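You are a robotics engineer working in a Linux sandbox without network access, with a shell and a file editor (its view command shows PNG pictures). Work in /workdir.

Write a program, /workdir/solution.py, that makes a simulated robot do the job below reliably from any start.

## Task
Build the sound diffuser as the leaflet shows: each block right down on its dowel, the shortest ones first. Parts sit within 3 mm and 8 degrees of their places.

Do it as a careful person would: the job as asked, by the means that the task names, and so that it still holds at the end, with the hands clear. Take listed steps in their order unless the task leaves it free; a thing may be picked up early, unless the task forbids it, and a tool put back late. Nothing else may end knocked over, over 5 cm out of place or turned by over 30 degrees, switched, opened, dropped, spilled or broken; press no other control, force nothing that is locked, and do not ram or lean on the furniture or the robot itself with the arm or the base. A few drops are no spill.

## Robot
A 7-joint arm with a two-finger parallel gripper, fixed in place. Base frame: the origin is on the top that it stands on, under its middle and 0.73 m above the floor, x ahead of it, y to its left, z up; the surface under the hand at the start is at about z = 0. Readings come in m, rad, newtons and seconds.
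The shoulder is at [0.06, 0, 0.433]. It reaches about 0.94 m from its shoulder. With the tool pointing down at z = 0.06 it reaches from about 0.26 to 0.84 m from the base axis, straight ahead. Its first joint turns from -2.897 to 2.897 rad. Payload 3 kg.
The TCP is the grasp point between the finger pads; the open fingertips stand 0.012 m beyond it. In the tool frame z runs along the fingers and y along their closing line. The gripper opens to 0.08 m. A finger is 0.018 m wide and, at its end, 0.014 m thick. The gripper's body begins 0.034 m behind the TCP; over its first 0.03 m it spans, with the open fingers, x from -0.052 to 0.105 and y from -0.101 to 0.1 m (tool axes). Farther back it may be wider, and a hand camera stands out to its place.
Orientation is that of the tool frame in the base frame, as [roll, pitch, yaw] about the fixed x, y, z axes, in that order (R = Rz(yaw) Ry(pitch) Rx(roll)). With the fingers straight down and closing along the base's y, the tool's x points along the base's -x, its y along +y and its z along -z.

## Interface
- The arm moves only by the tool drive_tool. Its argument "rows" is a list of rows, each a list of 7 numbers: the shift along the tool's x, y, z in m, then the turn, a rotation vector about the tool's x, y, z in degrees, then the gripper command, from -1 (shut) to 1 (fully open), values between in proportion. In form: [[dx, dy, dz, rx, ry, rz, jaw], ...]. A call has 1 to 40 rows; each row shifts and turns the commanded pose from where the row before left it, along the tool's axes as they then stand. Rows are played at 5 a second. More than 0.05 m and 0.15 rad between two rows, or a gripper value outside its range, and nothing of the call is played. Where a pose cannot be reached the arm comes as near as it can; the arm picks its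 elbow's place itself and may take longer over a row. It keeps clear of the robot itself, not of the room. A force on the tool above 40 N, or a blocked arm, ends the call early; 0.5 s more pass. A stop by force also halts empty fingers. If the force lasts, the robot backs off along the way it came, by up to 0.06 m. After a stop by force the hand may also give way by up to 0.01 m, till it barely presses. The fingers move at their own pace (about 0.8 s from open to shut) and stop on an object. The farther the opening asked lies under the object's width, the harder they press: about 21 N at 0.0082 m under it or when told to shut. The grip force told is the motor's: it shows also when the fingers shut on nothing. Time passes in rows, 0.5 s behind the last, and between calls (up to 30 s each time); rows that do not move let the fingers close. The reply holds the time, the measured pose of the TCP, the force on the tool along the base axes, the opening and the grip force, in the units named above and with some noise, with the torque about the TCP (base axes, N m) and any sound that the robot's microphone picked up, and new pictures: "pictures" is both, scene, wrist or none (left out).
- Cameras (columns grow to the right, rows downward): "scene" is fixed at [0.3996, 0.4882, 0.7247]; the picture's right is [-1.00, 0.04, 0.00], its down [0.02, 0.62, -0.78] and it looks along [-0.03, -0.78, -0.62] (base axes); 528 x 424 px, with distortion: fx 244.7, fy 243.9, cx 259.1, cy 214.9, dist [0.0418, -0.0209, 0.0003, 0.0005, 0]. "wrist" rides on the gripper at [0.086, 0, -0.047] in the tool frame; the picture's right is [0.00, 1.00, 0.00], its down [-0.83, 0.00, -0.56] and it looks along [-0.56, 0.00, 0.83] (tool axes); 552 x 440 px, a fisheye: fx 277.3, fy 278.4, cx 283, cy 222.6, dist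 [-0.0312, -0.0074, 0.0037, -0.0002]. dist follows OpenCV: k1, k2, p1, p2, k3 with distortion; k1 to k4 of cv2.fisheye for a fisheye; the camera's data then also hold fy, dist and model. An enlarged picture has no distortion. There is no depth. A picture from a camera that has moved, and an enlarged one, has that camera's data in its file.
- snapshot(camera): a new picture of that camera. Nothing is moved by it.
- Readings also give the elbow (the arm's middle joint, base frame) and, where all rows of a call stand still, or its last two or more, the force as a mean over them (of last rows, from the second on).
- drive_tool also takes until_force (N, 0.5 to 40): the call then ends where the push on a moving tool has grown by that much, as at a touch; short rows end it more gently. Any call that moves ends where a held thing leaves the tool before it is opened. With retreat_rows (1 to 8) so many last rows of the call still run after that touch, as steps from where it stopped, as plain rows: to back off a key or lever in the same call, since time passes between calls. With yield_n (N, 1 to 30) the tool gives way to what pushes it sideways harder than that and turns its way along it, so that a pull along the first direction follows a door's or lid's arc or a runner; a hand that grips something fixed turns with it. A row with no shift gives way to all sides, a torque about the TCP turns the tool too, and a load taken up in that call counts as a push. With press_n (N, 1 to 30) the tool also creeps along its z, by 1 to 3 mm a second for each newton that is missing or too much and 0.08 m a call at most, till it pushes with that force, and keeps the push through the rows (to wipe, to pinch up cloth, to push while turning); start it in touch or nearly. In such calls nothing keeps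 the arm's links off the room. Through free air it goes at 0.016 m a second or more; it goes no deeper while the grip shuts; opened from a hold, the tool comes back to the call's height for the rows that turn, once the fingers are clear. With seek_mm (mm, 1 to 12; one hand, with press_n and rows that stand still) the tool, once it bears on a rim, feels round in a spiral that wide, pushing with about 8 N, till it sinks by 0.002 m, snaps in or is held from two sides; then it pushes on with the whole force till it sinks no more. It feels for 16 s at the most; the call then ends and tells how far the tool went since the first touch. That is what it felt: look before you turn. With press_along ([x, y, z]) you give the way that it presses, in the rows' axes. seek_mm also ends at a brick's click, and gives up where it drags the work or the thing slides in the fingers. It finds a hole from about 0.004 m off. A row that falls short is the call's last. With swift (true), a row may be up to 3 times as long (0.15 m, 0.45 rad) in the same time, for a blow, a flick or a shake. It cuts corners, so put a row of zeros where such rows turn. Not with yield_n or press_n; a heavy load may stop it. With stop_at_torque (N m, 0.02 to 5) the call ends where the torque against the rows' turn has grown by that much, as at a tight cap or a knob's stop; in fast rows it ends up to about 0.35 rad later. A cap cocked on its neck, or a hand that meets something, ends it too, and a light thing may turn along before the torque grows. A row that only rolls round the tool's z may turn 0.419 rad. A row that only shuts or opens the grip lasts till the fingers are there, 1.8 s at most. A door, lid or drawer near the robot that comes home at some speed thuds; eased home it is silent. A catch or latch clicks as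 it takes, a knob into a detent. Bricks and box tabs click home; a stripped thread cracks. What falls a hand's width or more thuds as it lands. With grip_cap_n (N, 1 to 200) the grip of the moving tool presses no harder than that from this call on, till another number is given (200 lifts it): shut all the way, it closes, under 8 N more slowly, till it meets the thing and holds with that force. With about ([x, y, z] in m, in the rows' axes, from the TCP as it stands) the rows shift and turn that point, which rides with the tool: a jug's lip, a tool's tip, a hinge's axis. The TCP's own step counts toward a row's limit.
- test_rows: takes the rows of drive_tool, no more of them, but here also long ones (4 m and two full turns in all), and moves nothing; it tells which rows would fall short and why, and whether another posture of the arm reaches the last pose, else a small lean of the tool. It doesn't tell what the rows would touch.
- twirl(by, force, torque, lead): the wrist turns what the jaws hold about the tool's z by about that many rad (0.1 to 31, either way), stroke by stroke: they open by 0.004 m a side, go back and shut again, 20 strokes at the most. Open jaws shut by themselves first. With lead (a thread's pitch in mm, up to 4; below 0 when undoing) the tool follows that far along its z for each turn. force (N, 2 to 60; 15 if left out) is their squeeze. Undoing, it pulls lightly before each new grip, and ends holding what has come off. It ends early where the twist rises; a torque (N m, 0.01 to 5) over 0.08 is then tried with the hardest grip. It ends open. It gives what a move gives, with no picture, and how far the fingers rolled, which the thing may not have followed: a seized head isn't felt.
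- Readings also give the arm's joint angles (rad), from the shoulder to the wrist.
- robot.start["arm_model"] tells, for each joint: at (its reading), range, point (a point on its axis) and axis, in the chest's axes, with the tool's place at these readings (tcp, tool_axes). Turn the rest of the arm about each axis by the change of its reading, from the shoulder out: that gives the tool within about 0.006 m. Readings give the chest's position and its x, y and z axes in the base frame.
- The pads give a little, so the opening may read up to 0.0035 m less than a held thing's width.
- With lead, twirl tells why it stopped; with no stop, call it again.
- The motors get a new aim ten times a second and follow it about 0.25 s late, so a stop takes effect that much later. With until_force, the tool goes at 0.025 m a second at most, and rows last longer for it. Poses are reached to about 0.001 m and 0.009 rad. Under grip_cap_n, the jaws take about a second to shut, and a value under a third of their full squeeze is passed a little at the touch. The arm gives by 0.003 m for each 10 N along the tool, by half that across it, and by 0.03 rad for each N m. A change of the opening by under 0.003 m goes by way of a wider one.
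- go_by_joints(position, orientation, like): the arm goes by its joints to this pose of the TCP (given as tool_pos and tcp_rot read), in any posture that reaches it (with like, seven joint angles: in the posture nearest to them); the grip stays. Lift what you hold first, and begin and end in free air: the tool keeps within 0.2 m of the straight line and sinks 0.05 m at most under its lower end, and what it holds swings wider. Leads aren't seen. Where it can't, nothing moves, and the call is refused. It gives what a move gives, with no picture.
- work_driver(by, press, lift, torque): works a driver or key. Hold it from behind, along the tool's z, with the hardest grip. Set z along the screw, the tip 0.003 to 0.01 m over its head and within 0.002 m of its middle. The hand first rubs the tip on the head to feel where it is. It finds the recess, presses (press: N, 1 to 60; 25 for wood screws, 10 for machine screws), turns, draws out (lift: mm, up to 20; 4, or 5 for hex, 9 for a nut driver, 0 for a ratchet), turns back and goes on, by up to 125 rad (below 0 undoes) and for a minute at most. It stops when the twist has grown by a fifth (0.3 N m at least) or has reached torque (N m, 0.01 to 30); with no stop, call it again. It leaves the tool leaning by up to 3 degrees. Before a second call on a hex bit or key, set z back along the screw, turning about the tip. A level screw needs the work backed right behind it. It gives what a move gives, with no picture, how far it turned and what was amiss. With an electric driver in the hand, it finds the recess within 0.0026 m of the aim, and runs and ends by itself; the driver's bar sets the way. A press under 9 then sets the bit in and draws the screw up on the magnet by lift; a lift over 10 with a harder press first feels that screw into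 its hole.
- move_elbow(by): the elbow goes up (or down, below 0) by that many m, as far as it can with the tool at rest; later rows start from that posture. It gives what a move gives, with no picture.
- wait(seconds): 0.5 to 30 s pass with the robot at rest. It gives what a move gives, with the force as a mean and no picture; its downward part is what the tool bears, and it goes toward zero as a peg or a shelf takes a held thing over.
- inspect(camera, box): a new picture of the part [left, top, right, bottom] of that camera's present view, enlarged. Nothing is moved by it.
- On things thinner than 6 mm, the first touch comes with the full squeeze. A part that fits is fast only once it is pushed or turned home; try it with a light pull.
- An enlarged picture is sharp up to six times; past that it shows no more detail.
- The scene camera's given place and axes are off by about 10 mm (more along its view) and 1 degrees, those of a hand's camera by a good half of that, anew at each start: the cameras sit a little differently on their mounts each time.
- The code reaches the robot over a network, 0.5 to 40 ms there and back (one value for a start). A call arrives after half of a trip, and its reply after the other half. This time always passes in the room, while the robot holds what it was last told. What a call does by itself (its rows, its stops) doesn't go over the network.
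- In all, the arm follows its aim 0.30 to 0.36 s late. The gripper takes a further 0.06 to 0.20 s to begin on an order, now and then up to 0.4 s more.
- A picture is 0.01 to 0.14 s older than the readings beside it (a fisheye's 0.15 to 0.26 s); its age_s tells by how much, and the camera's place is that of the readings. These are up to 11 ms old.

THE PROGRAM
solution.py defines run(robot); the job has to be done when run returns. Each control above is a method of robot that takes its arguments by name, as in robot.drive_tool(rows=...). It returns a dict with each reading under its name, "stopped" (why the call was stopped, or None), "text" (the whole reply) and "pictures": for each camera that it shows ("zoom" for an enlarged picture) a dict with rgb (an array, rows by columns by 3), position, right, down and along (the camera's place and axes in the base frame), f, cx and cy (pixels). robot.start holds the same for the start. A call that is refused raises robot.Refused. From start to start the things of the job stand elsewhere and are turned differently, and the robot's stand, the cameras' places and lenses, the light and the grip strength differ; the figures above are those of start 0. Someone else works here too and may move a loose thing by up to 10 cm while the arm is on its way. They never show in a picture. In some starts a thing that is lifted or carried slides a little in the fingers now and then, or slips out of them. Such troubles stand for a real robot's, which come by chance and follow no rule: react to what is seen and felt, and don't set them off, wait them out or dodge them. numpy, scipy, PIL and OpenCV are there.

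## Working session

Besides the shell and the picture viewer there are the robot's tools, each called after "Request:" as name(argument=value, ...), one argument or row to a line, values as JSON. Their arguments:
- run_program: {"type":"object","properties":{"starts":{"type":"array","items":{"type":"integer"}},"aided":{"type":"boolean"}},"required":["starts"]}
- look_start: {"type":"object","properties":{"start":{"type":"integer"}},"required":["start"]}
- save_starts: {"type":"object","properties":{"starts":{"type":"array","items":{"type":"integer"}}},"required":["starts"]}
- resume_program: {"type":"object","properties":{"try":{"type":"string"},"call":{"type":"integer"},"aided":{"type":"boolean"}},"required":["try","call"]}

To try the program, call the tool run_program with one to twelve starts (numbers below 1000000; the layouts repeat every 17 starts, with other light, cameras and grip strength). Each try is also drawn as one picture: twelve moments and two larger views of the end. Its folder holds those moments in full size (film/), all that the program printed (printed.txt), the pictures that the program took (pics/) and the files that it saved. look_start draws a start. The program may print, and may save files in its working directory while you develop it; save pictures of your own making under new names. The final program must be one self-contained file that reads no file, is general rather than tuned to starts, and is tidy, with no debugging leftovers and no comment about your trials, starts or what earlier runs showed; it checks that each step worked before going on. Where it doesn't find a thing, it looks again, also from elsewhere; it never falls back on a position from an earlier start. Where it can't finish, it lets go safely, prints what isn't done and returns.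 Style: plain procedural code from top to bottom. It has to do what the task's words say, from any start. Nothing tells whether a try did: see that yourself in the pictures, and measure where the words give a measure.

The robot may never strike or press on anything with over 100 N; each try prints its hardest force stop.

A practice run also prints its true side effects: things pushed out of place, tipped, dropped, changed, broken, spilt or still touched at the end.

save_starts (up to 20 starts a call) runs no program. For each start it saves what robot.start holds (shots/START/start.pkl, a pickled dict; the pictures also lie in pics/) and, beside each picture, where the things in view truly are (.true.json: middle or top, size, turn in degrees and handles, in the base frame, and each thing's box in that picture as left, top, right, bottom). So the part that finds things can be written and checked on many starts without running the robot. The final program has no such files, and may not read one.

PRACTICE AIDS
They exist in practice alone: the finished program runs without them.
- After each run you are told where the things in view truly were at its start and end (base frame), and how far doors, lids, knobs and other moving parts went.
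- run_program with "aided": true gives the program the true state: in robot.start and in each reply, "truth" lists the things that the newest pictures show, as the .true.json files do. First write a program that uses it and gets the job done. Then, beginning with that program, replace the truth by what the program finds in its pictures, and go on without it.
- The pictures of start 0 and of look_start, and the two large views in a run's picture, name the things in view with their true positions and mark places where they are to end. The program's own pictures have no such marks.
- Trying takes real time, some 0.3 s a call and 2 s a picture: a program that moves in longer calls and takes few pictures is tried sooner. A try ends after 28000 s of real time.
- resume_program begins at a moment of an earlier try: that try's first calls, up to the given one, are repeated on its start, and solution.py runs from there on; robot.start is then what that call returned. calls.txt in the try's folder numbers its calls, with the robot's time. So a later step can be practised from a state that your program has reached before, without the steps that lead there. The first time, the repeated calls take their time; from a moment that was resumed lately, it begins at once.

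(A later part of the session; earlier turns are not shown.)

View /workdir/v/a.png

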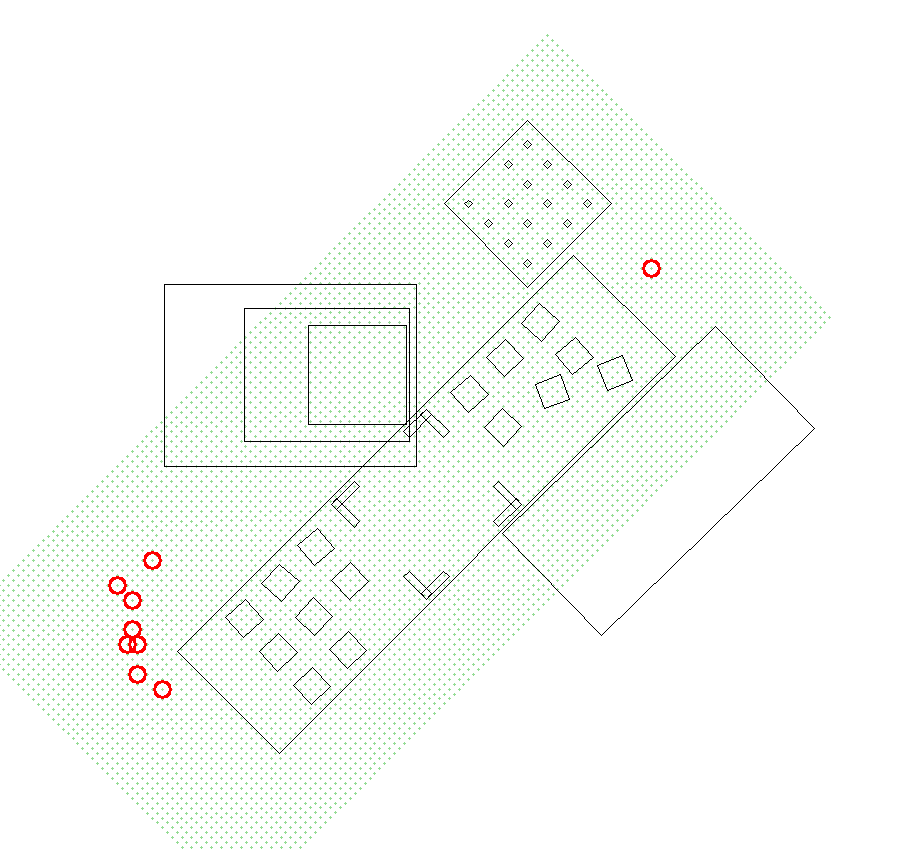

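```bash
cd /workdir; ls; wc -l src/*.py; cat mk.sh
```

```text
cal0.pkl
col.npy
dev.py
fit0.pkl
fit1.pkl
head.py
head2.py
head3.py
kin.py
lay.py
lib.py
match.pkl
mk.sh
mont.py
pics
runs
shots
solution.py
src
start0
t1.py
t10.py
t11.py
t12.py
t13.py
t14.py
t15.py
t16.py
t17.py
t18.py
t19.py
t2.py
t20.py
t21.py
t22.py
t23.py
t3.py
t4.py
t5.py
t6.py
t7.py
t8.py
t9.py
v
   62 src/devtail.py
  130 src/p1.py
  192 src/p2.py
  381 src/p3.py
  239 src/p4.py
  251 src/p5.py
  552 src/p6.py
 1807 total
cd /workdir; cat src/p1.py src/p2.py src/p3.py src/p4.py src/p5.py src/p6.py > solution.py; [ "$1" = final ] || cat src/devtail.py >> solution.py; python -c "import ast;ast.parse(open('solution.py').read())"; wc -l solution.py
```

```bash
cd /workdir; cat src/p1.py src/p2.py
```

```text
"""Builds the sound diffuser: reads the leaflet, then sets each block on its dowel, shortest first."""
from functools import lru_cache

import cv2
import numpy as np
from scipy.sparse import csr_matrix
from scipy.sparse.csgraph import dijkstra
from scipy.spatial.distance import cdist
from scipy.spatial.transform import Rotation

# The kit, in metres.
HEIGHT = {"cream": 0.030, "teal": 0.055, "orange": 0.080, "brown": 0.105}
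SIDE = 0.038
BEVEL = 0.00025
PITCH = 0.040
PLATE_SIDE = 0.168
PLATE_THICK = 0.018
DOWEL_HEIGHT = 0.015
DOWEL_WIDTH = 0.008
DOT_RADIUS = 0.0135
BOARD = np.array([0.800, 0.205, 0.009])
STOP_TOP = 0.021
MAP_SIDE = 0.105
MAP_HEIGHT = 0.062
LEAFLET_LEAN = 0.273

X, Y, Z = np.eye(3)
S = {}


class Trouble(Exception):
    """A step did not work out as planned."""


# ---------------------------------------------------------------- geometry

def turn(vector):
    return Rotation.from_rotvec(vector).as_matrix()


def turn_between(start, end):
    """Rotation vector, in base axes, that takes one orientation to the other."""
    return Rotation.from_matrix(end @ np.swapaxes(start, -1, -2)).as_rotvec()


def unit(vector):
    return vector / (np.linalg.norm(vector, axis=-1, keepdims=True) + 1e-12)


def box(low, high):
    """A box as five rows: its middle, its three axes and its half sizes."""
    low, high = np.array(low, float), np.array(high, float)
    return np.vstack([(low + high) / 2, np.eye(3), np.abs(high - low) / 2])


def placed(boxes, p, R):
    """Boxes given in a body's frame, at one pose or at a stack of poses of that body."""
    boxes = np.asarray(boxes)
    rows = boxes[:, :4] @ np.swapaxes(R, -1, -2)[..., None, :, :]
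    rows[..., 0, :] += np.asarray(p)[..., None, :]
    return np.concatenate([rows, np.broadcast_to(boxes[:, 4:], rows[..., :1, :].shape)], -2)


def grown(boxes, by):
    boxes = np.array(boxes)
    boxes[..., 4, :] += by
    return boxes


def hand_boxes(width):
    """Fingers, body, cable box, camera and last link, in the tool frame."""
    half = width / 2
    parts = [box([-0.009, s * half, -0.010], [0.009, s * (half + 0.015), 0.012]) for s in (1, -1)]
    parts += [box([-0.011, s * half, -0.036], [0.011, s * (half + 0.027), -0.010]) for s in (1, -1)]
    return np.array(parts + [
        box([-0.024, -0.102, -0.075], [0.024, 0.102, -0.034]),
        box([-0.032, -0.102, -0.125], [0.032, 0.102, -0.060]),
        box([-0.053, -0.018, -0.090], [-0.024, 0.018, -0.047]),
        box([0.072, -0.020, -0.092], [0.110, 0.020, -0.046]),
        box([0.024, -0.020, -0.102], [0.085, 0.020, -0.068]),
        box([-0.050, -0.050, -0.275], [0.050, 0.050, -0.100])])


CAMERA_IN_HAND = np.array([0.086, 0, -0.047])

# The robot's own stand, foot and column.
STAND = np.array([
    box([-0.215, -0.130, 0.070], [0.145, 0.130, 0.100]),
    box([-0.100, -0.095, 0.100], [0.135, 0.095, 0.240]),
    box([-0.010, -0.070, 0.240], [0.130, 0.070, 0.500])])


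def body_boxes(kind):
    """A block about its middle, hole towards -z; the plate about the middle of its top."""
    if kind == "plate":
        half = PLATE_SIDE / 2
        return box([-half, -half, -PLATE_THICK], [half, half, 0])[None]
    if kind == "leaflet":
        return box([-0.335, -0.067, -0.003], [0.089, 0.245, 0])[None]
    half = np.array([SIDE, SIDE, HEIGHT[kind]]) / 2
    return box(-half, half)[None]


def solid(thing):
    return placed(body_boxes(thing["kind"]), thing["p"], thing["R"])


def apart_from(thing):
    return [other for other in S["things"] if other is not thing]


def loose_blocks():
    return [thing for thing in S["things"] if thing["kind"] in HEIGHT and "cell" not in thing]


def cell_place(cell):
    """Middle of a cell in the frame of the plate, with rows and columns as on the leaflet."""
    return np.array([cell[1] - 1.5, 1.5 - cell[0], 0]) * PITCH


def crosses(eye, points, boxes):
    """Whether the line of sight to each point passes through one of the boxes."""
    if len(boxes) == 0:
        return np.zeros(points.shape[:-1], bool)
    axes, half = boxes[:, 1:4], boxes[:, 4]
    start = np.einsum("bij,bj->bi", axes, eye - boxes[:, 0])
    way = np.einsum("bij,...j->...bi", axes, points - eye) + 1e-12
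    first, second = (-half - start) / way, (half - start) / way
    enter, leave = np.minimum(first, second).max(-1), np.maximum(first, second).min(-1)
    return ((enter < leave) & (leave > 0) & (enter < 1)).any(-1)


# ---------------------------------------------------------------- the hand camera

def tool_pose(reading=None):
    reading = reading or S["reading"]
    return np.array(reading["tool_pos"]), Rotation.from_euler("xyz", reading["tcp_rot"]).as_matrix()


def learn_camera(start):
    """Where the camera is said to sit in the tool frame."""
    picture, (p, R) = start["pictures"]["wrist"], tool_pose(start)
    axes = Rotation.from_matrix([picture["right"], picture["down"], picture["along"]]).as_matrix()
    S["camera"] = (np.array(picture["position"]) - p) @ R, axes @ R


def make_view(picture, reading):
    rgb, (p, R) = np.asarray(picture["rgb"], np.float32), tool_pose(reading)
    return {"rgb": rgb, "light": (rgb / 255) ** 2.2, "smooth": cv2.GaussianBlur(rgb, (0, 0), 0.7),
            "place": p + R @ S["camera"][0], "axes": S["camera"][1] @ R.T, "dist": picture["dist"],
            "focal": np.array([picture["f"], picture["fy"]]), "middle": np.array([picture["cx"], picture["cy"]]),
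            "hand": placed(hand_boxes(reading["gripper_width"])[:5], p, R)}


def camera_pose(view):
    """The camera's place and axes, corrected for how it really sits on its mount."""
    return view["place"] + S["mount"][:3] @ view["axes"], turn(-S["mount"][3:]) @ view["axes"]


def project(view, points):
    eye, axes = camera_pose(view)
    local = (points - eye) @ axes.T
    radius = np.hypot(local[..., 0], local[..., 1]) + 1e-12
    angle = np.arctan2(radius, local[..., 2])
    bent = angle * np.polyval([*view["dist"][::-1], 1], np.minimum(angle, 1.5) ** 2)
    return local[..., :2] * (bent / radius)[..., None] * view["focal"] + view["middle"]


def in_picture(view, pixels):
    size = np.array(view["rgb"].shape[1::-1])
    return ((pixels > 6) & (pixels < size - 7)).all(-1) & (np.linalg.norm(pixels / size - 0.5, axis=-1) < 0.56)


def sample(image, pixels):
    """Values of an image between its pixels; pixels has two leading axes."""
    return cv2.remap(image, pixels.astype(np.float32), None, cv2.INTER_LINEAR, borderMode=cv2.BORDER_REPLICATE)


def shades(view, things, skip=None):
    """Everything that can hide a point in this view."""
    others = [grown(solid(thing), 0.0012) for thing in things if thing is not skip]
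    hand = grown(view["hand"], -0.001 if skip and "in hand" in skip else 0.003)
    return np.concatenate([hand, grown(STAND[:2], 0.004), *others])


# ---------------------------------------------------------------- fitting things to their edges

def outline(thing, eye):
    """A thing's edge points in base axes, about its origin; for the plate also the sides of its free dowels."""
    edges = edge_points(thing["kind"], S.get("dot")) @ thing["R"].T
    if thing["kind"] != "plate":
        return edges
    up, sides = thing["R"][:, 2], []
    for cell in np.ndindex(4, 4):
        if cell != S["dot"] and cell not in S["built"]:
            foot = thing["R"] @ cell_place(cell)
            aside = unit(np.cross(up, eye - thing["p"] - foot)) * DOWEL_WIDTH / 2
            sides += [[foot + sign * aside + up * height, up, up, up] for sign in (1, -1) for height in (0.004, 0.008)]
    return np.concatenate([edges, np.reshape(sides, (-1, 4, 3))])


@lru_cache
def edge_points(kind, dot):
    """Points on a thing's edges: place, direction, and the normals of the two faces that meet there."""
    middle, half = body_boxes(kind)[0, [0, 4]]
    rows = []
    if kind == "leaflet":
        middle, half = np.zeros(3), np.array([MAP_SIDE, MAP_SIDE, 0]) / 2
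    if kind in HEIGHT:
        half = half - BEVEL
    for along in range(3):
        first, second = np.eye(3)[[(along + 1) % 3, (along + 2) % 3]]
        count = int(half[along] / 0.003)
        for a, b in ((1, 1), (1, -1), (-1, 1), (-1, -1)):
            for step in (np.arange(count) - (count - 1) / 2) * 0.0055:
                point = middle + half * (a * first + b * second) + step * np.eye(3)[along]
                rows.append([point, np.eye(3)[along], a * first, b * second])
    if kind == "plate":
        for angle in np.linspace(0, 2 * np.pi, 32, endpoint=False):
            out = turn(Z * angle)
            rows.append([cell_place(dot) + DOT_RADIUS * out[:, 0], out[:, 1], Z, Z])
    return np.array(rows)


def match_edges(view, thing, things, reach):
    """For each edge point in sight: its place, the pixels it moves per metre, its miss in pixels, a weight.

    With a long reach only a block's silhouette counts, where its colour ends."""
    eye, _ = camera_pose(view)
    edges = outline(thing, eye)
    points = edges[:, 0] + thing["p"]
    facing = np.einsum("nij,nj->ni", edges[:, 2:], unit(eye - points))
    pixels = project(view, points)
    by_colour = reach >= 8 and thing["kind"] in HEIGHT
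    keep = (facing.max(1) > 0.12) & in_picture(view, pixels) & (facing.min(1) < (0.05 if by_colour else 2))
    if keep.sum() >= 4:
        keep[keep] = ~crosses(eye, points[keep], shades(view, things, thing))
    if keep.sum() < 4:
        return np.zeros((0, 8))
    points, pixels, edges, facing = points[keep], pixels[keep], edges[keep], facing[keep]
    slopes = (project(view, points[:, None] + np.eye(3) * 1e-5) - pixels[:, None]) / 1e-5
    along = unit(np.einsum("ni,nij->nj", edges[:, 1], slopes))
    across = along[:, ::-1] * [1, -1]
    across *= np.sign(((pixels - project(view, thing["p"])) * across).sum(1, keepdims=True))
    pace = 1.0 if by_colour else 0.5
    steps = np.arange(-reach - 3 * pace, reach + 3.1 * pace, pace)
    line = pixels[:, None] + steps[:, None] * across[:, None]
    image = colour_shares(view)[thing["kind"]] if by_colour else view["light"]
    profile = sum(sample(image, line + side * along[:, None]) for side in (-1.5, -0.5, 0.5, 1.5)) / 4
    if by_colour:
        change, level = (profile[:, :-3] - profile[:, 3:]).clip(0), 2.0
    else:
        change = np.linalg.norm(profile[:, 3:] - profile[:, :-3], axis=-1)
        level = 0.012 + (profile[:, 3:] + profile[:, :-3]).mean(-1)[:, 1:-1]
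    steps = (steps[3:] + steps[:-3])[1:-1] / 2
    before, here, after = change[:, :-2], change[:, 1:-1], change[:, 2:]
    merit = here / level * (here >= before) * (here > after) * np.exp(-0.7 * (steps / reach) ** 2)
    best = np.arange(len(points)), merit.argmax(1)
    bend = np.minimum(before[best] + after[best] - 2 * here[best], -1e-6)
    miss = steps[best[1]] + pace * np.clip(0.5 * (before[best] - after[best]) / bend, -0.5, 0.5)
    weight = np.clip(merit[best] / 0.25, 0, 1) ** 2 * (0.3 + 0.7 * (np.abs(facing).min(1) > 0.12))
    return np.column_stack([points, np.einsum("nij,nj->ni", slopes, across), miss, weight])


def match_dot(view, plate, things, reach):
    """Like match_edges, for the middle of the plate's white dot, which is found from far off."""
    middle = plate["p"] + plate["R"] @ cell_place(S["dot"])
    steps = np.arange(-45, 46) * 0.001
    points = middle + np.dstack([*np.meshgrid(steps, steps), np.zeros((91, 91))])
    pixels = project(view, points)
    rim = points[30:61:5, 30:61:5]
    if not in_picture(view, pixels[45, 45]) or crosses(camera_pose(view)[0], rim, shades(view, things, plate)).any():
        return np.zeros((0, 8))
    disc = np.hypot(*np.meshgrid(steps[25:66], steps[25:66])) < DOT_RADIUS
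    likeness = cv2.matchTemplate(sample(view["rgb"], pixels).min(-1), np.float32(disc), cv2.TM_CCOEFF_NORMED)
    _, best, _, (column, row) = cv2.minMaxLoc(likeness)
    here = project(view, middle)
    slopes = (project(view, middle + np.eye(3) * 1e-5) - here).T / 1e-5
    return np.column_stack([[middle] * 2, slopes, pixels[row + 20, column + 20] - here, [3.0 * (best > 0.75)] * 2])


# The ways in which a thing may be shifted and turned by a fit, each scaled by how far it is likely to be off.
FREE = np.diag([0.01, 0.01, 0.01, 0.3, 0.3, 0.3])
FLAT = FREE[[0, 1, 5]]


def fit(views, movers, things, reaches=(4, 3, 2, 2), ways=FLAT, calibrate=False, match=match_edges):
    """Shifts the movers, and with calibrate also the camera on its mount, till edges and pictures agree."""
    ways = [ways] * len(movers)
    starts = np.cumsum([6] + [len(way) for way in ways])
    spread = np.array([0.005] * 3 + [0.01] * 3)
    for reach in reaches:
        slopes, misses, weights, owners = [], [], [], []
        for view in views:
            eye, axes = camera_pose(view)
            for index, thing in enumerate(movers):
                found = match(view, thing, things, reach)
                points, slope = found[:, :3], found[:, 3:6]
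                rows = np.zeros((len(found), starts[-1]))
                twist = np.hstack([slope, np.cross(points - thing["p"], slope)])
                rows[:, starts[index]:starts[index + 1]] = twist @ ways[index].T
                if calibrate:
                    rows[:, :6] = -np.hstack([slope @ axes.T, np.cross(points - eye, slope) @ axes.T]) * spread
                slopes.append(rows)
                misses.append(found[:, 6])
                weights.append(found[:, 7])
                owners.append(np.full(len(found), index))
        slopes, misses, weights, owners = (np.concatenate(part) for part in (slopes, misses, weights, owners))
        change, pull = np.zeros(starts[-1]), np.zeros(starts[-1])
        pull[:6] = -S["mount"] / spread * calibrate
        for scale in np.geomspace(reach, max(reach / 5, 0.4), 6):
            trust = weights / (1 + ((misses - slopes @ change) / scale) ** 2) ** 2
            normal = slopes.T @ (slopes * trust[:, None]) + np.eye(starts[-1])
            change = np.linalg.solve(normal, slopes.T @ (trust * misses) + pull)
        S["mount"] = S["mount"] + change[:6] * spread
        for index, thing in enumerate(movers):
            twist = change[starts[index]:starts[index + 1]] @ ways[index]
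            thing["p"], thing["R"] = thing["p"] + twist[:3], turn(twist[3:]) @ thing["R"]
            mine = owners == index
            close = np.abs(misses - slopes @ change)[mine] < 0.8
            thing["seen"] = int(mine.sum())
            thing["agrees"] = float((close * np.sqrt(weights[mine])).sum() / max(mine.sum(), 1))
```

```bash
cd /workdir; cat src/p3.py
```

```text
# ---------------------------------------------------------------- finding things

# Colours as warmth, tint and brightness against the grey of the robot's stand: mean and spread, lit and shaded.
COLOUR_AXES = np.array([[0.45, 0.44, -0.89], [0.89, -1.34, 0.45], [0.33, 0.33, 0.33]], np.float32)
COLOURS = {
    "cream": [(0.24, -0.03, 0.80, 0.05, 0.025, 0.30), (0.40, -0.01, 0.10, 0.07, 0.02, 0.30)],
    "teal": [(-0.15, -0.54, -0.05, 0.12, 0.09, 0.40), (0.00, -0.42, -0.55, 0.16, 0.11, 0.40)],
    "orange": [(1.02, 0.09, 0.38, 0.13, 0.06, 0.35), (1.25, 0.12, -0.55, 0.15, 0.06, 0.40)],
    "brown": [(0.38, 0.165, -0.10, 0.06, 0.03, 0.35), (0.58, 0.18, -0.90, 0.10, 0.04, 0.35)],
    "dark": [(0.09, 0.02, -0.50, 0.08, 0.03, 0.40), (0.28, 0.03, -1.15, 0.10, 0.04, 0.35)],
    "pale": [(0.07, -0.025, 0.65, 0.05, 0.03, 0.30), (0.18, -0.02, 0.00, 0.06, 0.025, 0.28)],
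    "wood": [(0.53, 0.06, 0.20, 0.07, 0.028, 0.35), (0.72, 0.08, -0.55, 0.10, 0.035, 0.35)]}
STEP = 0.002
CORNER = np.array([-0.45, -0.75])
GRID = CORNER + STEP * np.dstack(np.meshgrid(np.arange(650), np.arange(750)))


def tones(rgb):
    return np.log(rgb + 6) @ COLOUR_AXES.T


def measure_grey(views):
    """Takes the colour of the robot's own stand as the reference for the light and the camera."""
    x, y = np.meshgrid(np.linspace(-0.03, 0.13, 12), [-0.12, -0.11, 0.11, 0.12])
    points = np.stack([x, y, np.full_like(x, 0.1)], -1)
    found = []
    for view in views:
        pixels = project(view, points)
        keep = in_picture(view, pixels) & ~crosses(camera_pose(view)[0], points, STAND[1:])
        found.append(tones(sample(view["rgb"], pixels))[keep])
    S["grey"] = np.median(np.concatenate(found), 0)


def colour_shares(view):
    """For each colour, a picture of how likely each pixel shows it."""
    if "shares" not in view:
        tone = cv2.split(tones(view["smooth"]) - S["grey"])
        shares = {name: 0 for name in COLOURS}
        for name, rows in COLOURS.items():
            for row in rows:
                distance = sum(cv2.pow((tone[i] - row[i]) / row[3 + i], 2) for i in range(3))
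                shares[name] += cv2.pow(6 / (6 + distance), 5)
        total = sum(shares.values()) + 0.002
        view["shares"] = {name: share / total for name, share in shares.items()}
    return view["shares"]


def hidden_pixels(view, boxes, above):
    """The pixels that are covered by what those boxes have above a given height."""
    mask = np.zeros(view["rgb"].shape[:2], np.float32)
    eye, axes = camera_pose(view)
    lattice = np.stack(np.meshgrid(*[np.linspace(-1, 1, 5)] * 3), -1).reshape(-1, 3)
    for part in boxes:
        points = part[0] + (lattice * part[4]) @ part[1:4]
        if points[:, 2].max() > above + 0.006:
            points[:, 2] = np.maximum(points[:, 2], above)
            points = points[unit(points - eye) @ axes[2] > 0.1]
            if len(points):
                cv2.fillConvexPoly(mask, cv2.convexHull(np.int32(np.round(project(view, points)))), 1)
    return mask


def plan_view(views, z, names, things=()):
    """The level plane at height z, seen from above: colour shares, and edges as strength and doubled angle."""
    total = np.full(GRID.shape[:2], 0.15, np.float32)
    maps = {name: np.zeros(total.shape, np.complex64 if name == "edge" else np.float32) for name in names}
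    points = np.insert(GRID[2::5, 2::5], 2, z, -1)
    for view in views:
        pixels = project(view, points)
        weight = in_picture(view, pixels) * np.clip(unit(camera_pose(view)[0] - points)[..., 2] * 2.5 - 1.1, 0, 1)
        if not weight.any():
            continue
        left, top, wide, high = cv2.boundingRect(np.uint8(weight > 0))
        pixels, weight = (cv2.resize(np.float32(part[top:top + high, left:left + wide]), None, fx=5, fy=5)
                          for part in (pixels, weight))
        window = np.s_[5 * top:5 * (top + high), 5 * left:5 * (left + wide)]
        weight *= 1 - sample(hidden_pixels(view, shades(view, things), z), pixels)
        total[window] += weight
        for name in names:
            if name == "edge":
                level = cv2.log(sample(view["smooth"], pixels) + 12)
                slope = cv2.Sobel(level, cv2.CV_32F, 1, 0) + 1j * cv2.Sobel(level, cv2.CV_32F, 0, 1)
                edge = sum(slope[..., channel] ** 2 for channel in range(3))
                maps[name][window] += weight * edge / (np.abs(edge) + 0.25)
            else:
                maps[name][window] += weight * sample(colour_shares(view)[name], pixels)
    return {name: values / total for name, values in maps.items()}


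def read(values, spots, offsets, yaw=0.0):
    """Mean of a plan view over some turned offsets round each spot."""
    places = spots[:, None] + np.reshape(offsets, (-1, 2)) @ turn(Z * yaw)[:2, :2].T
    index = np.clip(np.rint((places - CORNER) / STEP).astype(int), 0, np.array(values.shape[::-1]) - 1)
    return values[index[..., 1], index[..., 0]].mean(1)


def lattice(xs, ys):
    return np.dstack(np.meshgrid(xs, ys)).reshape(-1, 2)


def rim_strength(edges, spots, half, yaw):
    """How well the four sides of a rectangle round each spot lie on edges."""
    along = np.linspace(-0.8, 0.8, 7)
    sides = [sign * (read(edges, spots, lattice(*line) * half, yaw) * np.exp(-2j * yaw)).real
             for end in (-1, 1) for sign, line in ((1, ([end], along)), (-1, (along, [end])))]
    return np.sqrt(np.clip(sides, 0, 1) + 0.02).mean(0) ** 2


def peaks(spots, yaws, scores, count, apart):
    """The best spots that lie well apart, each with its best turn and its score."""
    best = scores.max(0, initial=0)
    found = []
    while len(found) < count and best.max(initial=0) > 0:
        index = best.argmax()
        found.append((spots[index], yaws[scores[:, index].argmax()], best[index]))
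        best[np.linalg.norm(spots - spots[index], axis=1) < apart] = 0
    return found


def colour_match(views, thing, things):
    """Share of a block's visible surface that has its colour, and how many points of it were in sight."""
    half = body_boxes(thing["kind"])[0, 4]
    face = lattice([-0.7, 0, 0.7], [-0.7, 0, 0.7])
    local = np.concatenate([np.insert(face, axis, end, 1) for axis in range(3) for end in (-1, 1)])
    points = thing["p"] + (local * half) @ thing["R"].T
    normals = np.trunc(local) @ thing["R"].T
    found = [np.zeros(0)]
    for view in views:
        eye, _ = camera_pose(view)
        pixels = project(view, points)
        keep = in_picture(view, pixels) & ((unit(eye - points) * normals).sum(1) > 0.3)
        keep &= ~crosses(eye, points, shades(view, things, thing))
        found.append(sample(colour_shares(view)[thing["kind"]], pixels[None])[0, keep])
    found = np.concatenate(found)
    return found.sum() / max(len(found), 1), len(found)


def read_map(views, leaflet):
    """The colour that the leaflet's map gives each cell, and the cell with the white dot."""
    patch = np.insert(lattice([-0.003, 0, 0.003], [-0.003, 0, 0.003]), 2, 0, 1)
    pattern, warmth = {}, {}
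    for cell in np.ndindex(4, 4):
        points = leaflet["p"] + (cell_place(cell) * MAP_SIDE / 4.1 / PITCH + patch) @ leaflet["R"].T
        votes, warm = dict.fromkeys([*HEIGHT, "pale"], 0.0), []
        for view in views:
            eye, pixels = camera_pose(view)[0], project(view, points)
            clear = in_picture(view, pixels).all() and not crosses(eye, points, shades(view, [])).any()
            if clear and unit(eye - points[0]) @ leaflet["R"][:, 2] > 0.4:
                warm.append(tones(sample(view["rgb"], pixels[None]))[..., 0].mean())
                for name in votes:
                    votes[name] += sample(colour_shares(view)[name], pixels[None]).mean()
        votes["cream"] += votes.pop("pale")
        pattern[cell] = max(votes, key=votes.get)
        if votes[pattern[cell]] <= 0.4 * len(warm):
            return None, None
        if pattern[cell] == "cream":
            warmth[cell] = np.median(warm)
    dot = min(warmth, key=warmth.get, default=None)
    return {cell: kind for cell, kind in pattern.items() if cell != dot}, dot


def find_leaflet(views):
    """The leaflet, by its square map of coloured cells on white paper."""
    lean = turn(X * (np.pi / 2 - LEAFLET_LEAN))
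    steps = np.array([-1.5, -0.5, 0.5, 1.5]) * MAP_SIDE / 4
    maps = [plan_view(views, MAP_HEIGHT + step * lean[2, 1], ["teal", "orange", "brown", "pale"]) for step in steps]
    vivid = [plan["teal"] + plan["orange"] + plan["brown"] for plan in maps]
    spots = GRID[::2, ::2][cv2.blur(vivid[1], (25, 25))[::2, ::2] > 0.15]
    yaws = np.radians(np.arange(0, 360, 5))
    scores = np.zeros((len(yaws), len(spots)))
    for index, yaw in enumerate(yaws):
        for back, plan, colour in zip(steps * lean[1, 1], maps, vivid):
            paper = np.minimum(*(read(plan["pale"], spots, [side, back], yaw) for side in (-0.066, 0.066)))
            scores[index] += read(colour, spots, lattice(steps, [back]), yaw) * (0.1 + paper)
    found = [{"kind": "leaflet", "p": np.r_[spot, MAP_HEIGHT], "R": turn(Z * yaw) @ lean}
             for spot, yaw, _ in peaks(spots, yaws, scores, 5, 0.015)]
    for leaflet in found:
        fit(views, [leaflet], [], (6, 5, 4, 3))
        pattern, dot = read_map(views, leaflet)
        if dot and set(pattern.values()) == set(HEIGHT):
            return leaflet, pattern, dot
    raise Trouble("the leaflet's map was not found")


def find_plate(views, level, built):
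    """The plate at a given level: a dark square with dowels, a white dot and the blocks built on it so far.

    Returns it with the cell that holds the dot."""
    top = level + PLATE_THICK
    plan = plan_view(views, top, ["pale", "dark"])
    tips = plan_view(views, top + DOWEL_HEIGHT * 0.7, ["wood"])["wood"] + plan["pale"]
    tips -= cv2.blur(tips, (20, 20))
    tops = {kind: plan_view(views, top + HEIGHT[kind], [kind])[kind] for kind in set(built.values())}
    corners = lattice([-0.014, 0.014], [-0.014, 0.014])
    around = lattice(*[np.linspace(-1, 1, 7)] * 2)
    around = around[np.abs(around).max(1) == 1] * (PLATE_SIDE / 2 + 0.007)
    spots = GRID[::2, ::2][cv2.blur(plan["dark"], (80, 80))[::2, ::2] > (0.05 if built else 0.35)]
    yaws = np.radians(np.arange(0, 360 if built else 90, 3))
    scores = np.zeros((len(yaws), len(spots)))
    for index, yaw in enumerate(yaws):
        scores[index] = -6 * read(plan["dark"], spots, around, yaw)
        for cell in np.ndindex(4, 4):
            place = cell_place(cell)[:2]
            if cell in built:
                scores[index] += 2 * read(tops[built[cell]], spots, place + corners, yaw)
            else:
                scores[index] += read(plan["dark"], spots, place + corners, yaw) + read(tips, spots, place, yaw)
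    for spot, yaw, _ in peaks(spots, yaws, scores, 1, 0.1):
        disc = lattice([-0.006, 0.006], [-0.006, 0.006])
        white = {cell: read(plan["pale"], spot[None], cell_place(cell)[:2] + disc, yaw)[0] for cell in np.ndindex(4, 4)}
        return {"kind": "plate", "p": np.r_[spot, top], "R": turn(Z * yaw)}, max(white, key=white.get)
    raise Trouble("the plate was not found")


def align_plate(plate, dot):
    """Turns the plate's frame by right angles till the dot, seen in the given cell, is in the leaflet's."""
    for quarter in range(4):
        spin = turn(Z * quarter * np.pi / 2)
        if np.allclose(spin @ cell_place(S["dot"]), cell_place(dot)):
            plate["R"] = plate["R"] @ spin
            return
    raise Trouble("the plate's dot is not where the leaflet has it")


def heading(R):
    return np.arctan2(R[1, 0], R[0, 0])


def find_jig(views, plate):
    """The board under the plate, which runs along one of the plate's sides: x along it, y away from the robot."""
    wood = plan_view(views, BOARD[2], ["wood"])["wood"]
    ends = lattice([-0.14, -0.12, 0.12, 0.14], [-0.06, 0, 0.06])
    yaw = max(heading(plate["R"]) + np.array([0, np.pi / 2]), key=lambda yaw: read(wood, plate["p"][None, :2], ends, yaw)[0])
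    return np.r_[plate["p"][:2], 0], turn(Z * (yaw + np.pi * (turn(Z * yaw)[:, 1] @ plate["p"] < 0)))


def off_board(spots):
    """How far each spot is outside the board; below zero on it."""
    p, R = S["jig"]
    return (np.abs((spots[..., :2] - p[:2]) @ R[:2, :2]) - BOARD[:2] / 2).max(-1)


def find_desk(views):
    """The desk's near and far corner in the jig's frame, from the first long edges round the board."""
    p, R = S["jig"]
    edges = cv2.blur((plan_view(views, 0, ["edge"], S["things"])["edge"] * np.exp(-2j * heading(R))).real, (3, 3))
    corners = np.zeros((2, 2))
    for end, axis in np.ndindex(2, 2):
        steps = (2 * end - 1) * (BOARD[axis] / 2 + np.arange(0.03, 0.4, STEP))
        line = np.insert(np.linspace(*[(-0.3, 0.1), (-0.55, 0.55)][axis], 60)[:, None], axis, 0, 1)
        strength = read((edges * (1 - 2 * axis)).clip(0), p[:2] + np.outer(steps, R[:2, axis]), line, heading(R))
        if strength.max() < 0.1:
            raise Trouble("the desk's edges were not found")
        corners[end, axis] = steps[np.argmax(strength > 0.6 * strength.max())]
    return corners


def block_guesses(views, kind, things):
    """Likely poses of standing blocks of one colour, from their top faces."""
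    half, high, yaws = SIDE / 2, HEIGHT[kind], np.radians(np.arange(0, 90, 6))
    guesses = []
    for level in (BOARD[2], 0):
        plan = plan_view(views, level + high, [kind, "edge"], things)
        spots = GRID[cv2.blur(plan[kind], (13, 13)) > 0.45]
        spots = spots[off_board(spots) < 0.005 if level else off_board(spots) > -0.005]
        inside = lattice([-0.7, 0, 0.7], [-0.7, 0, 0.7]) * half
        edges = cv2.blur(plan["edge"].real, (2, 2)) + 1j * cv2.blur(plan["edge"].imag, (2, 2))
        scores = np.array([read(plan[kind], spots, inside, yaw) * rim_strength(edges, spots, half, yaw) for yaw in yaws])
        for spot, yaw, score in peaks(spots, yaws, scores, 8, 0.012):
            guesses.append({"kind": kind, "p": np.r_[spot, level + high / 2], "R": turn(Z * yaw), "score": score})
    return sorted(guesses, key=lambda guess: -guess["score"])


def overlaps(block, things):
    world = np.concatenate([STAND, *(solid(thing) for thing in things if thing is not block)])
    return clearance(body_boxes(block["kind"]), block["p"][None], block["R"][None], world)[0] < -0.003


def is_block(views, guess, things):
    share, points = colour_match(views, guess, things)
    return guess["agrees"] > 0.4 and share > 0.6 and points >= 12 and not overlaps(guess, things)


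def missing(kind):
    return list(S["pattern"].values()).count(kind) - sum(thing["kind"] == kind for thing in S["things"])


def find_standing(views, kind):
    """Adds the standing blocks of one colour to the things."""
    things = S["things"]
    for guess in block_guesses(views, kind, things)[:12]:
        if missing(kind) and guess["score"] > 0.12 and not overlaps(guess, things):
            fit(views, [guess], things, (4, 3, 2))
            if is_block(views, guess, things):
                things.append(guess)


def suitable_pixels(view, kind, things):
    """How well each pixel suits a block of one colour that is not among the things; middling where they may hide it."""
    alike = np.concatenate([grown(solid(thing), 0.002) for thing in things if thing["kind"] in (kind, "leaflet")])
    share = np.minimum(colour_shares(view)[kind], 1 - 0.5 * hidden_pixels(view, alike, -1))
    standing = [thing for thing in things if thing["kind"] != "plate"]
    return np.maximum(share, 0.4 * hidden_pixels(view, shades(view, standing), -1))


def suitability(views, images, points):
    """For rows of points, how well they suit in all views together."""
    total = 0
    for view, image in zip(views, images):
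        pixels = project(view, points)
        total = total + np.where(in_picture(view, pixels), sample(image, pixels), 0.4)
    return (total / len(views) * (points[..., 2] > 0)).mean(-1)


def fit_silhouettes(views, images, kind, start):
    """The pose near a point in which a block keeps best within its colour in all views, by random search."""
    random = S["random"]
    rim = np.array([point for point in np.ndindex(3, 3, 3) if point.count(1) < 2]) - 1
    rim = rim * body_boxes(kind)[0, 4] * 0.93
    p, R = start + random.normal(0, 0.014, (4000, 3)), Rotation.from_quat(random.normal(0, 1, (4000, 4))).as_matrix()
    for scale in np.geomspace(1, 0.08, 12):
        best = np.argsort(-suitability(views, images, p[:, None] + rim @ R.swapaxes(1, 2)))[:60]
        found, best = (p[best[0]], R[best[0]]), np.repeat(best, 12)
        p = p[best] + random.normal(0, 0.008 * scale, (len(best), 3))
        R = turn(random.normal(0, 0.25 * scale, (len(best), 3))) @ R[best]
    return found


def levelled(thing, levels):
    """The thing laid exactly flat on one of some levels, if it nearly lies so."""
    half, rising = body_boxes(thing["kind"])[0, [0, 4]], np.abs(thing["R"][2]).argmax()
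    up = thing["R"][:, rising] * np.sign(thing["R"][2, rising])
    for level in levels:
        z = level + half[1, rising] - half[0, rising]
        if up[2] > np.cos(0.06) and abs(thing["p"][2] - z) < 0.003:
            return dict(thing, p=np.r_[thing["p"][:2], z], R=turn(np.cross(up, Z)) @ thing["R"])
    return None


def find_fallen(views, kind):
    """Adds blocks of one colour to the things, however they lie."""
    things = S["things"]
    images = [suitable_pixels(view, kind, things) for view in views]
    points = np.concatenate([np.insert(GRID[::6, ::6].reshape(-1, 2), 2, z, 1)[None] for z in np.arange(0.02, 0.2, 0.015)])
    soft = [cv2.blur(image, (15, 15)) for image in images]
    scores = np.concatenate([suitability(views, soft, level[:, None]) for level in points])
    for start, _, _ in peaks(points.reshape(-1, 3), [0], np.where(scores > 0.55, scores, 0)[None], 5, 0.04):
        if missing(kind) and point_gaps(start, np.concatenate([solid(thing) for thing in things])).min() > 0:
            p, R = fit_silhouettes(views, images, kind, start)
            guesses = [{"kind": kind, "p": p, "R": np.roll(R, shift, 1), "hole unseen": True} for shift in range(3)]
            for guess in guesses:
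                fit(views, [guess], things, (10, 8, 5, 3, 2, 2), FREE)
            guess = max(guesses, key=lambda guess: guess["agrees"])
            guess = levelled(guess, (0, BOARD[2], S["plate"]["p"][2])) or guess
            fit(views, [guess], things, (3, 2))
            if is_block(views, guess, things):
                things.append(guess)


def find_hole(views, block):
    """Turns a block's frame so that its hole is towards -z, if either of its ends is in sight."""
    ring = np.array([turn(Z * angle)[:, 0] for angle in np.arange(8) * np.pi / 4])
    local = np.array([ring * 0.0015, ring * 0.011])
    shade = {}
    for end in (-1, 1):
        points = block["p"] + (local + Z * end * HEIGHT[block["kind"]] / 2) @ block["R"].T
        for view in views:
            eye, pixels = camera_pose(view)[0], project(view, points)
            facing = end * block["R"][:, 2] @ unit(eye - points[0, 0])
            if facing > 0.45 and in_picture(view, pixels).all() and not crosses(eye, points, shades(view, S["things"], block)).any():
                middle, face = np.median(sample(view["rgb"], pixels).mean(-1), 1)
                shade.setdefault(end, []).append(middle / face)
    if shade:
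        end = min(shade, key=lambda end: np.median(shade[end]))
        holed = np.median(shade[end]) < 0.75
        end = end if holed else -max(shade, key=lambda end: np.median(shade[end]))
        block["R"] = block["R"] @ turn(X * np.pi * (end > 0))
        block.pop("hole unseen", None)
    return shade
```

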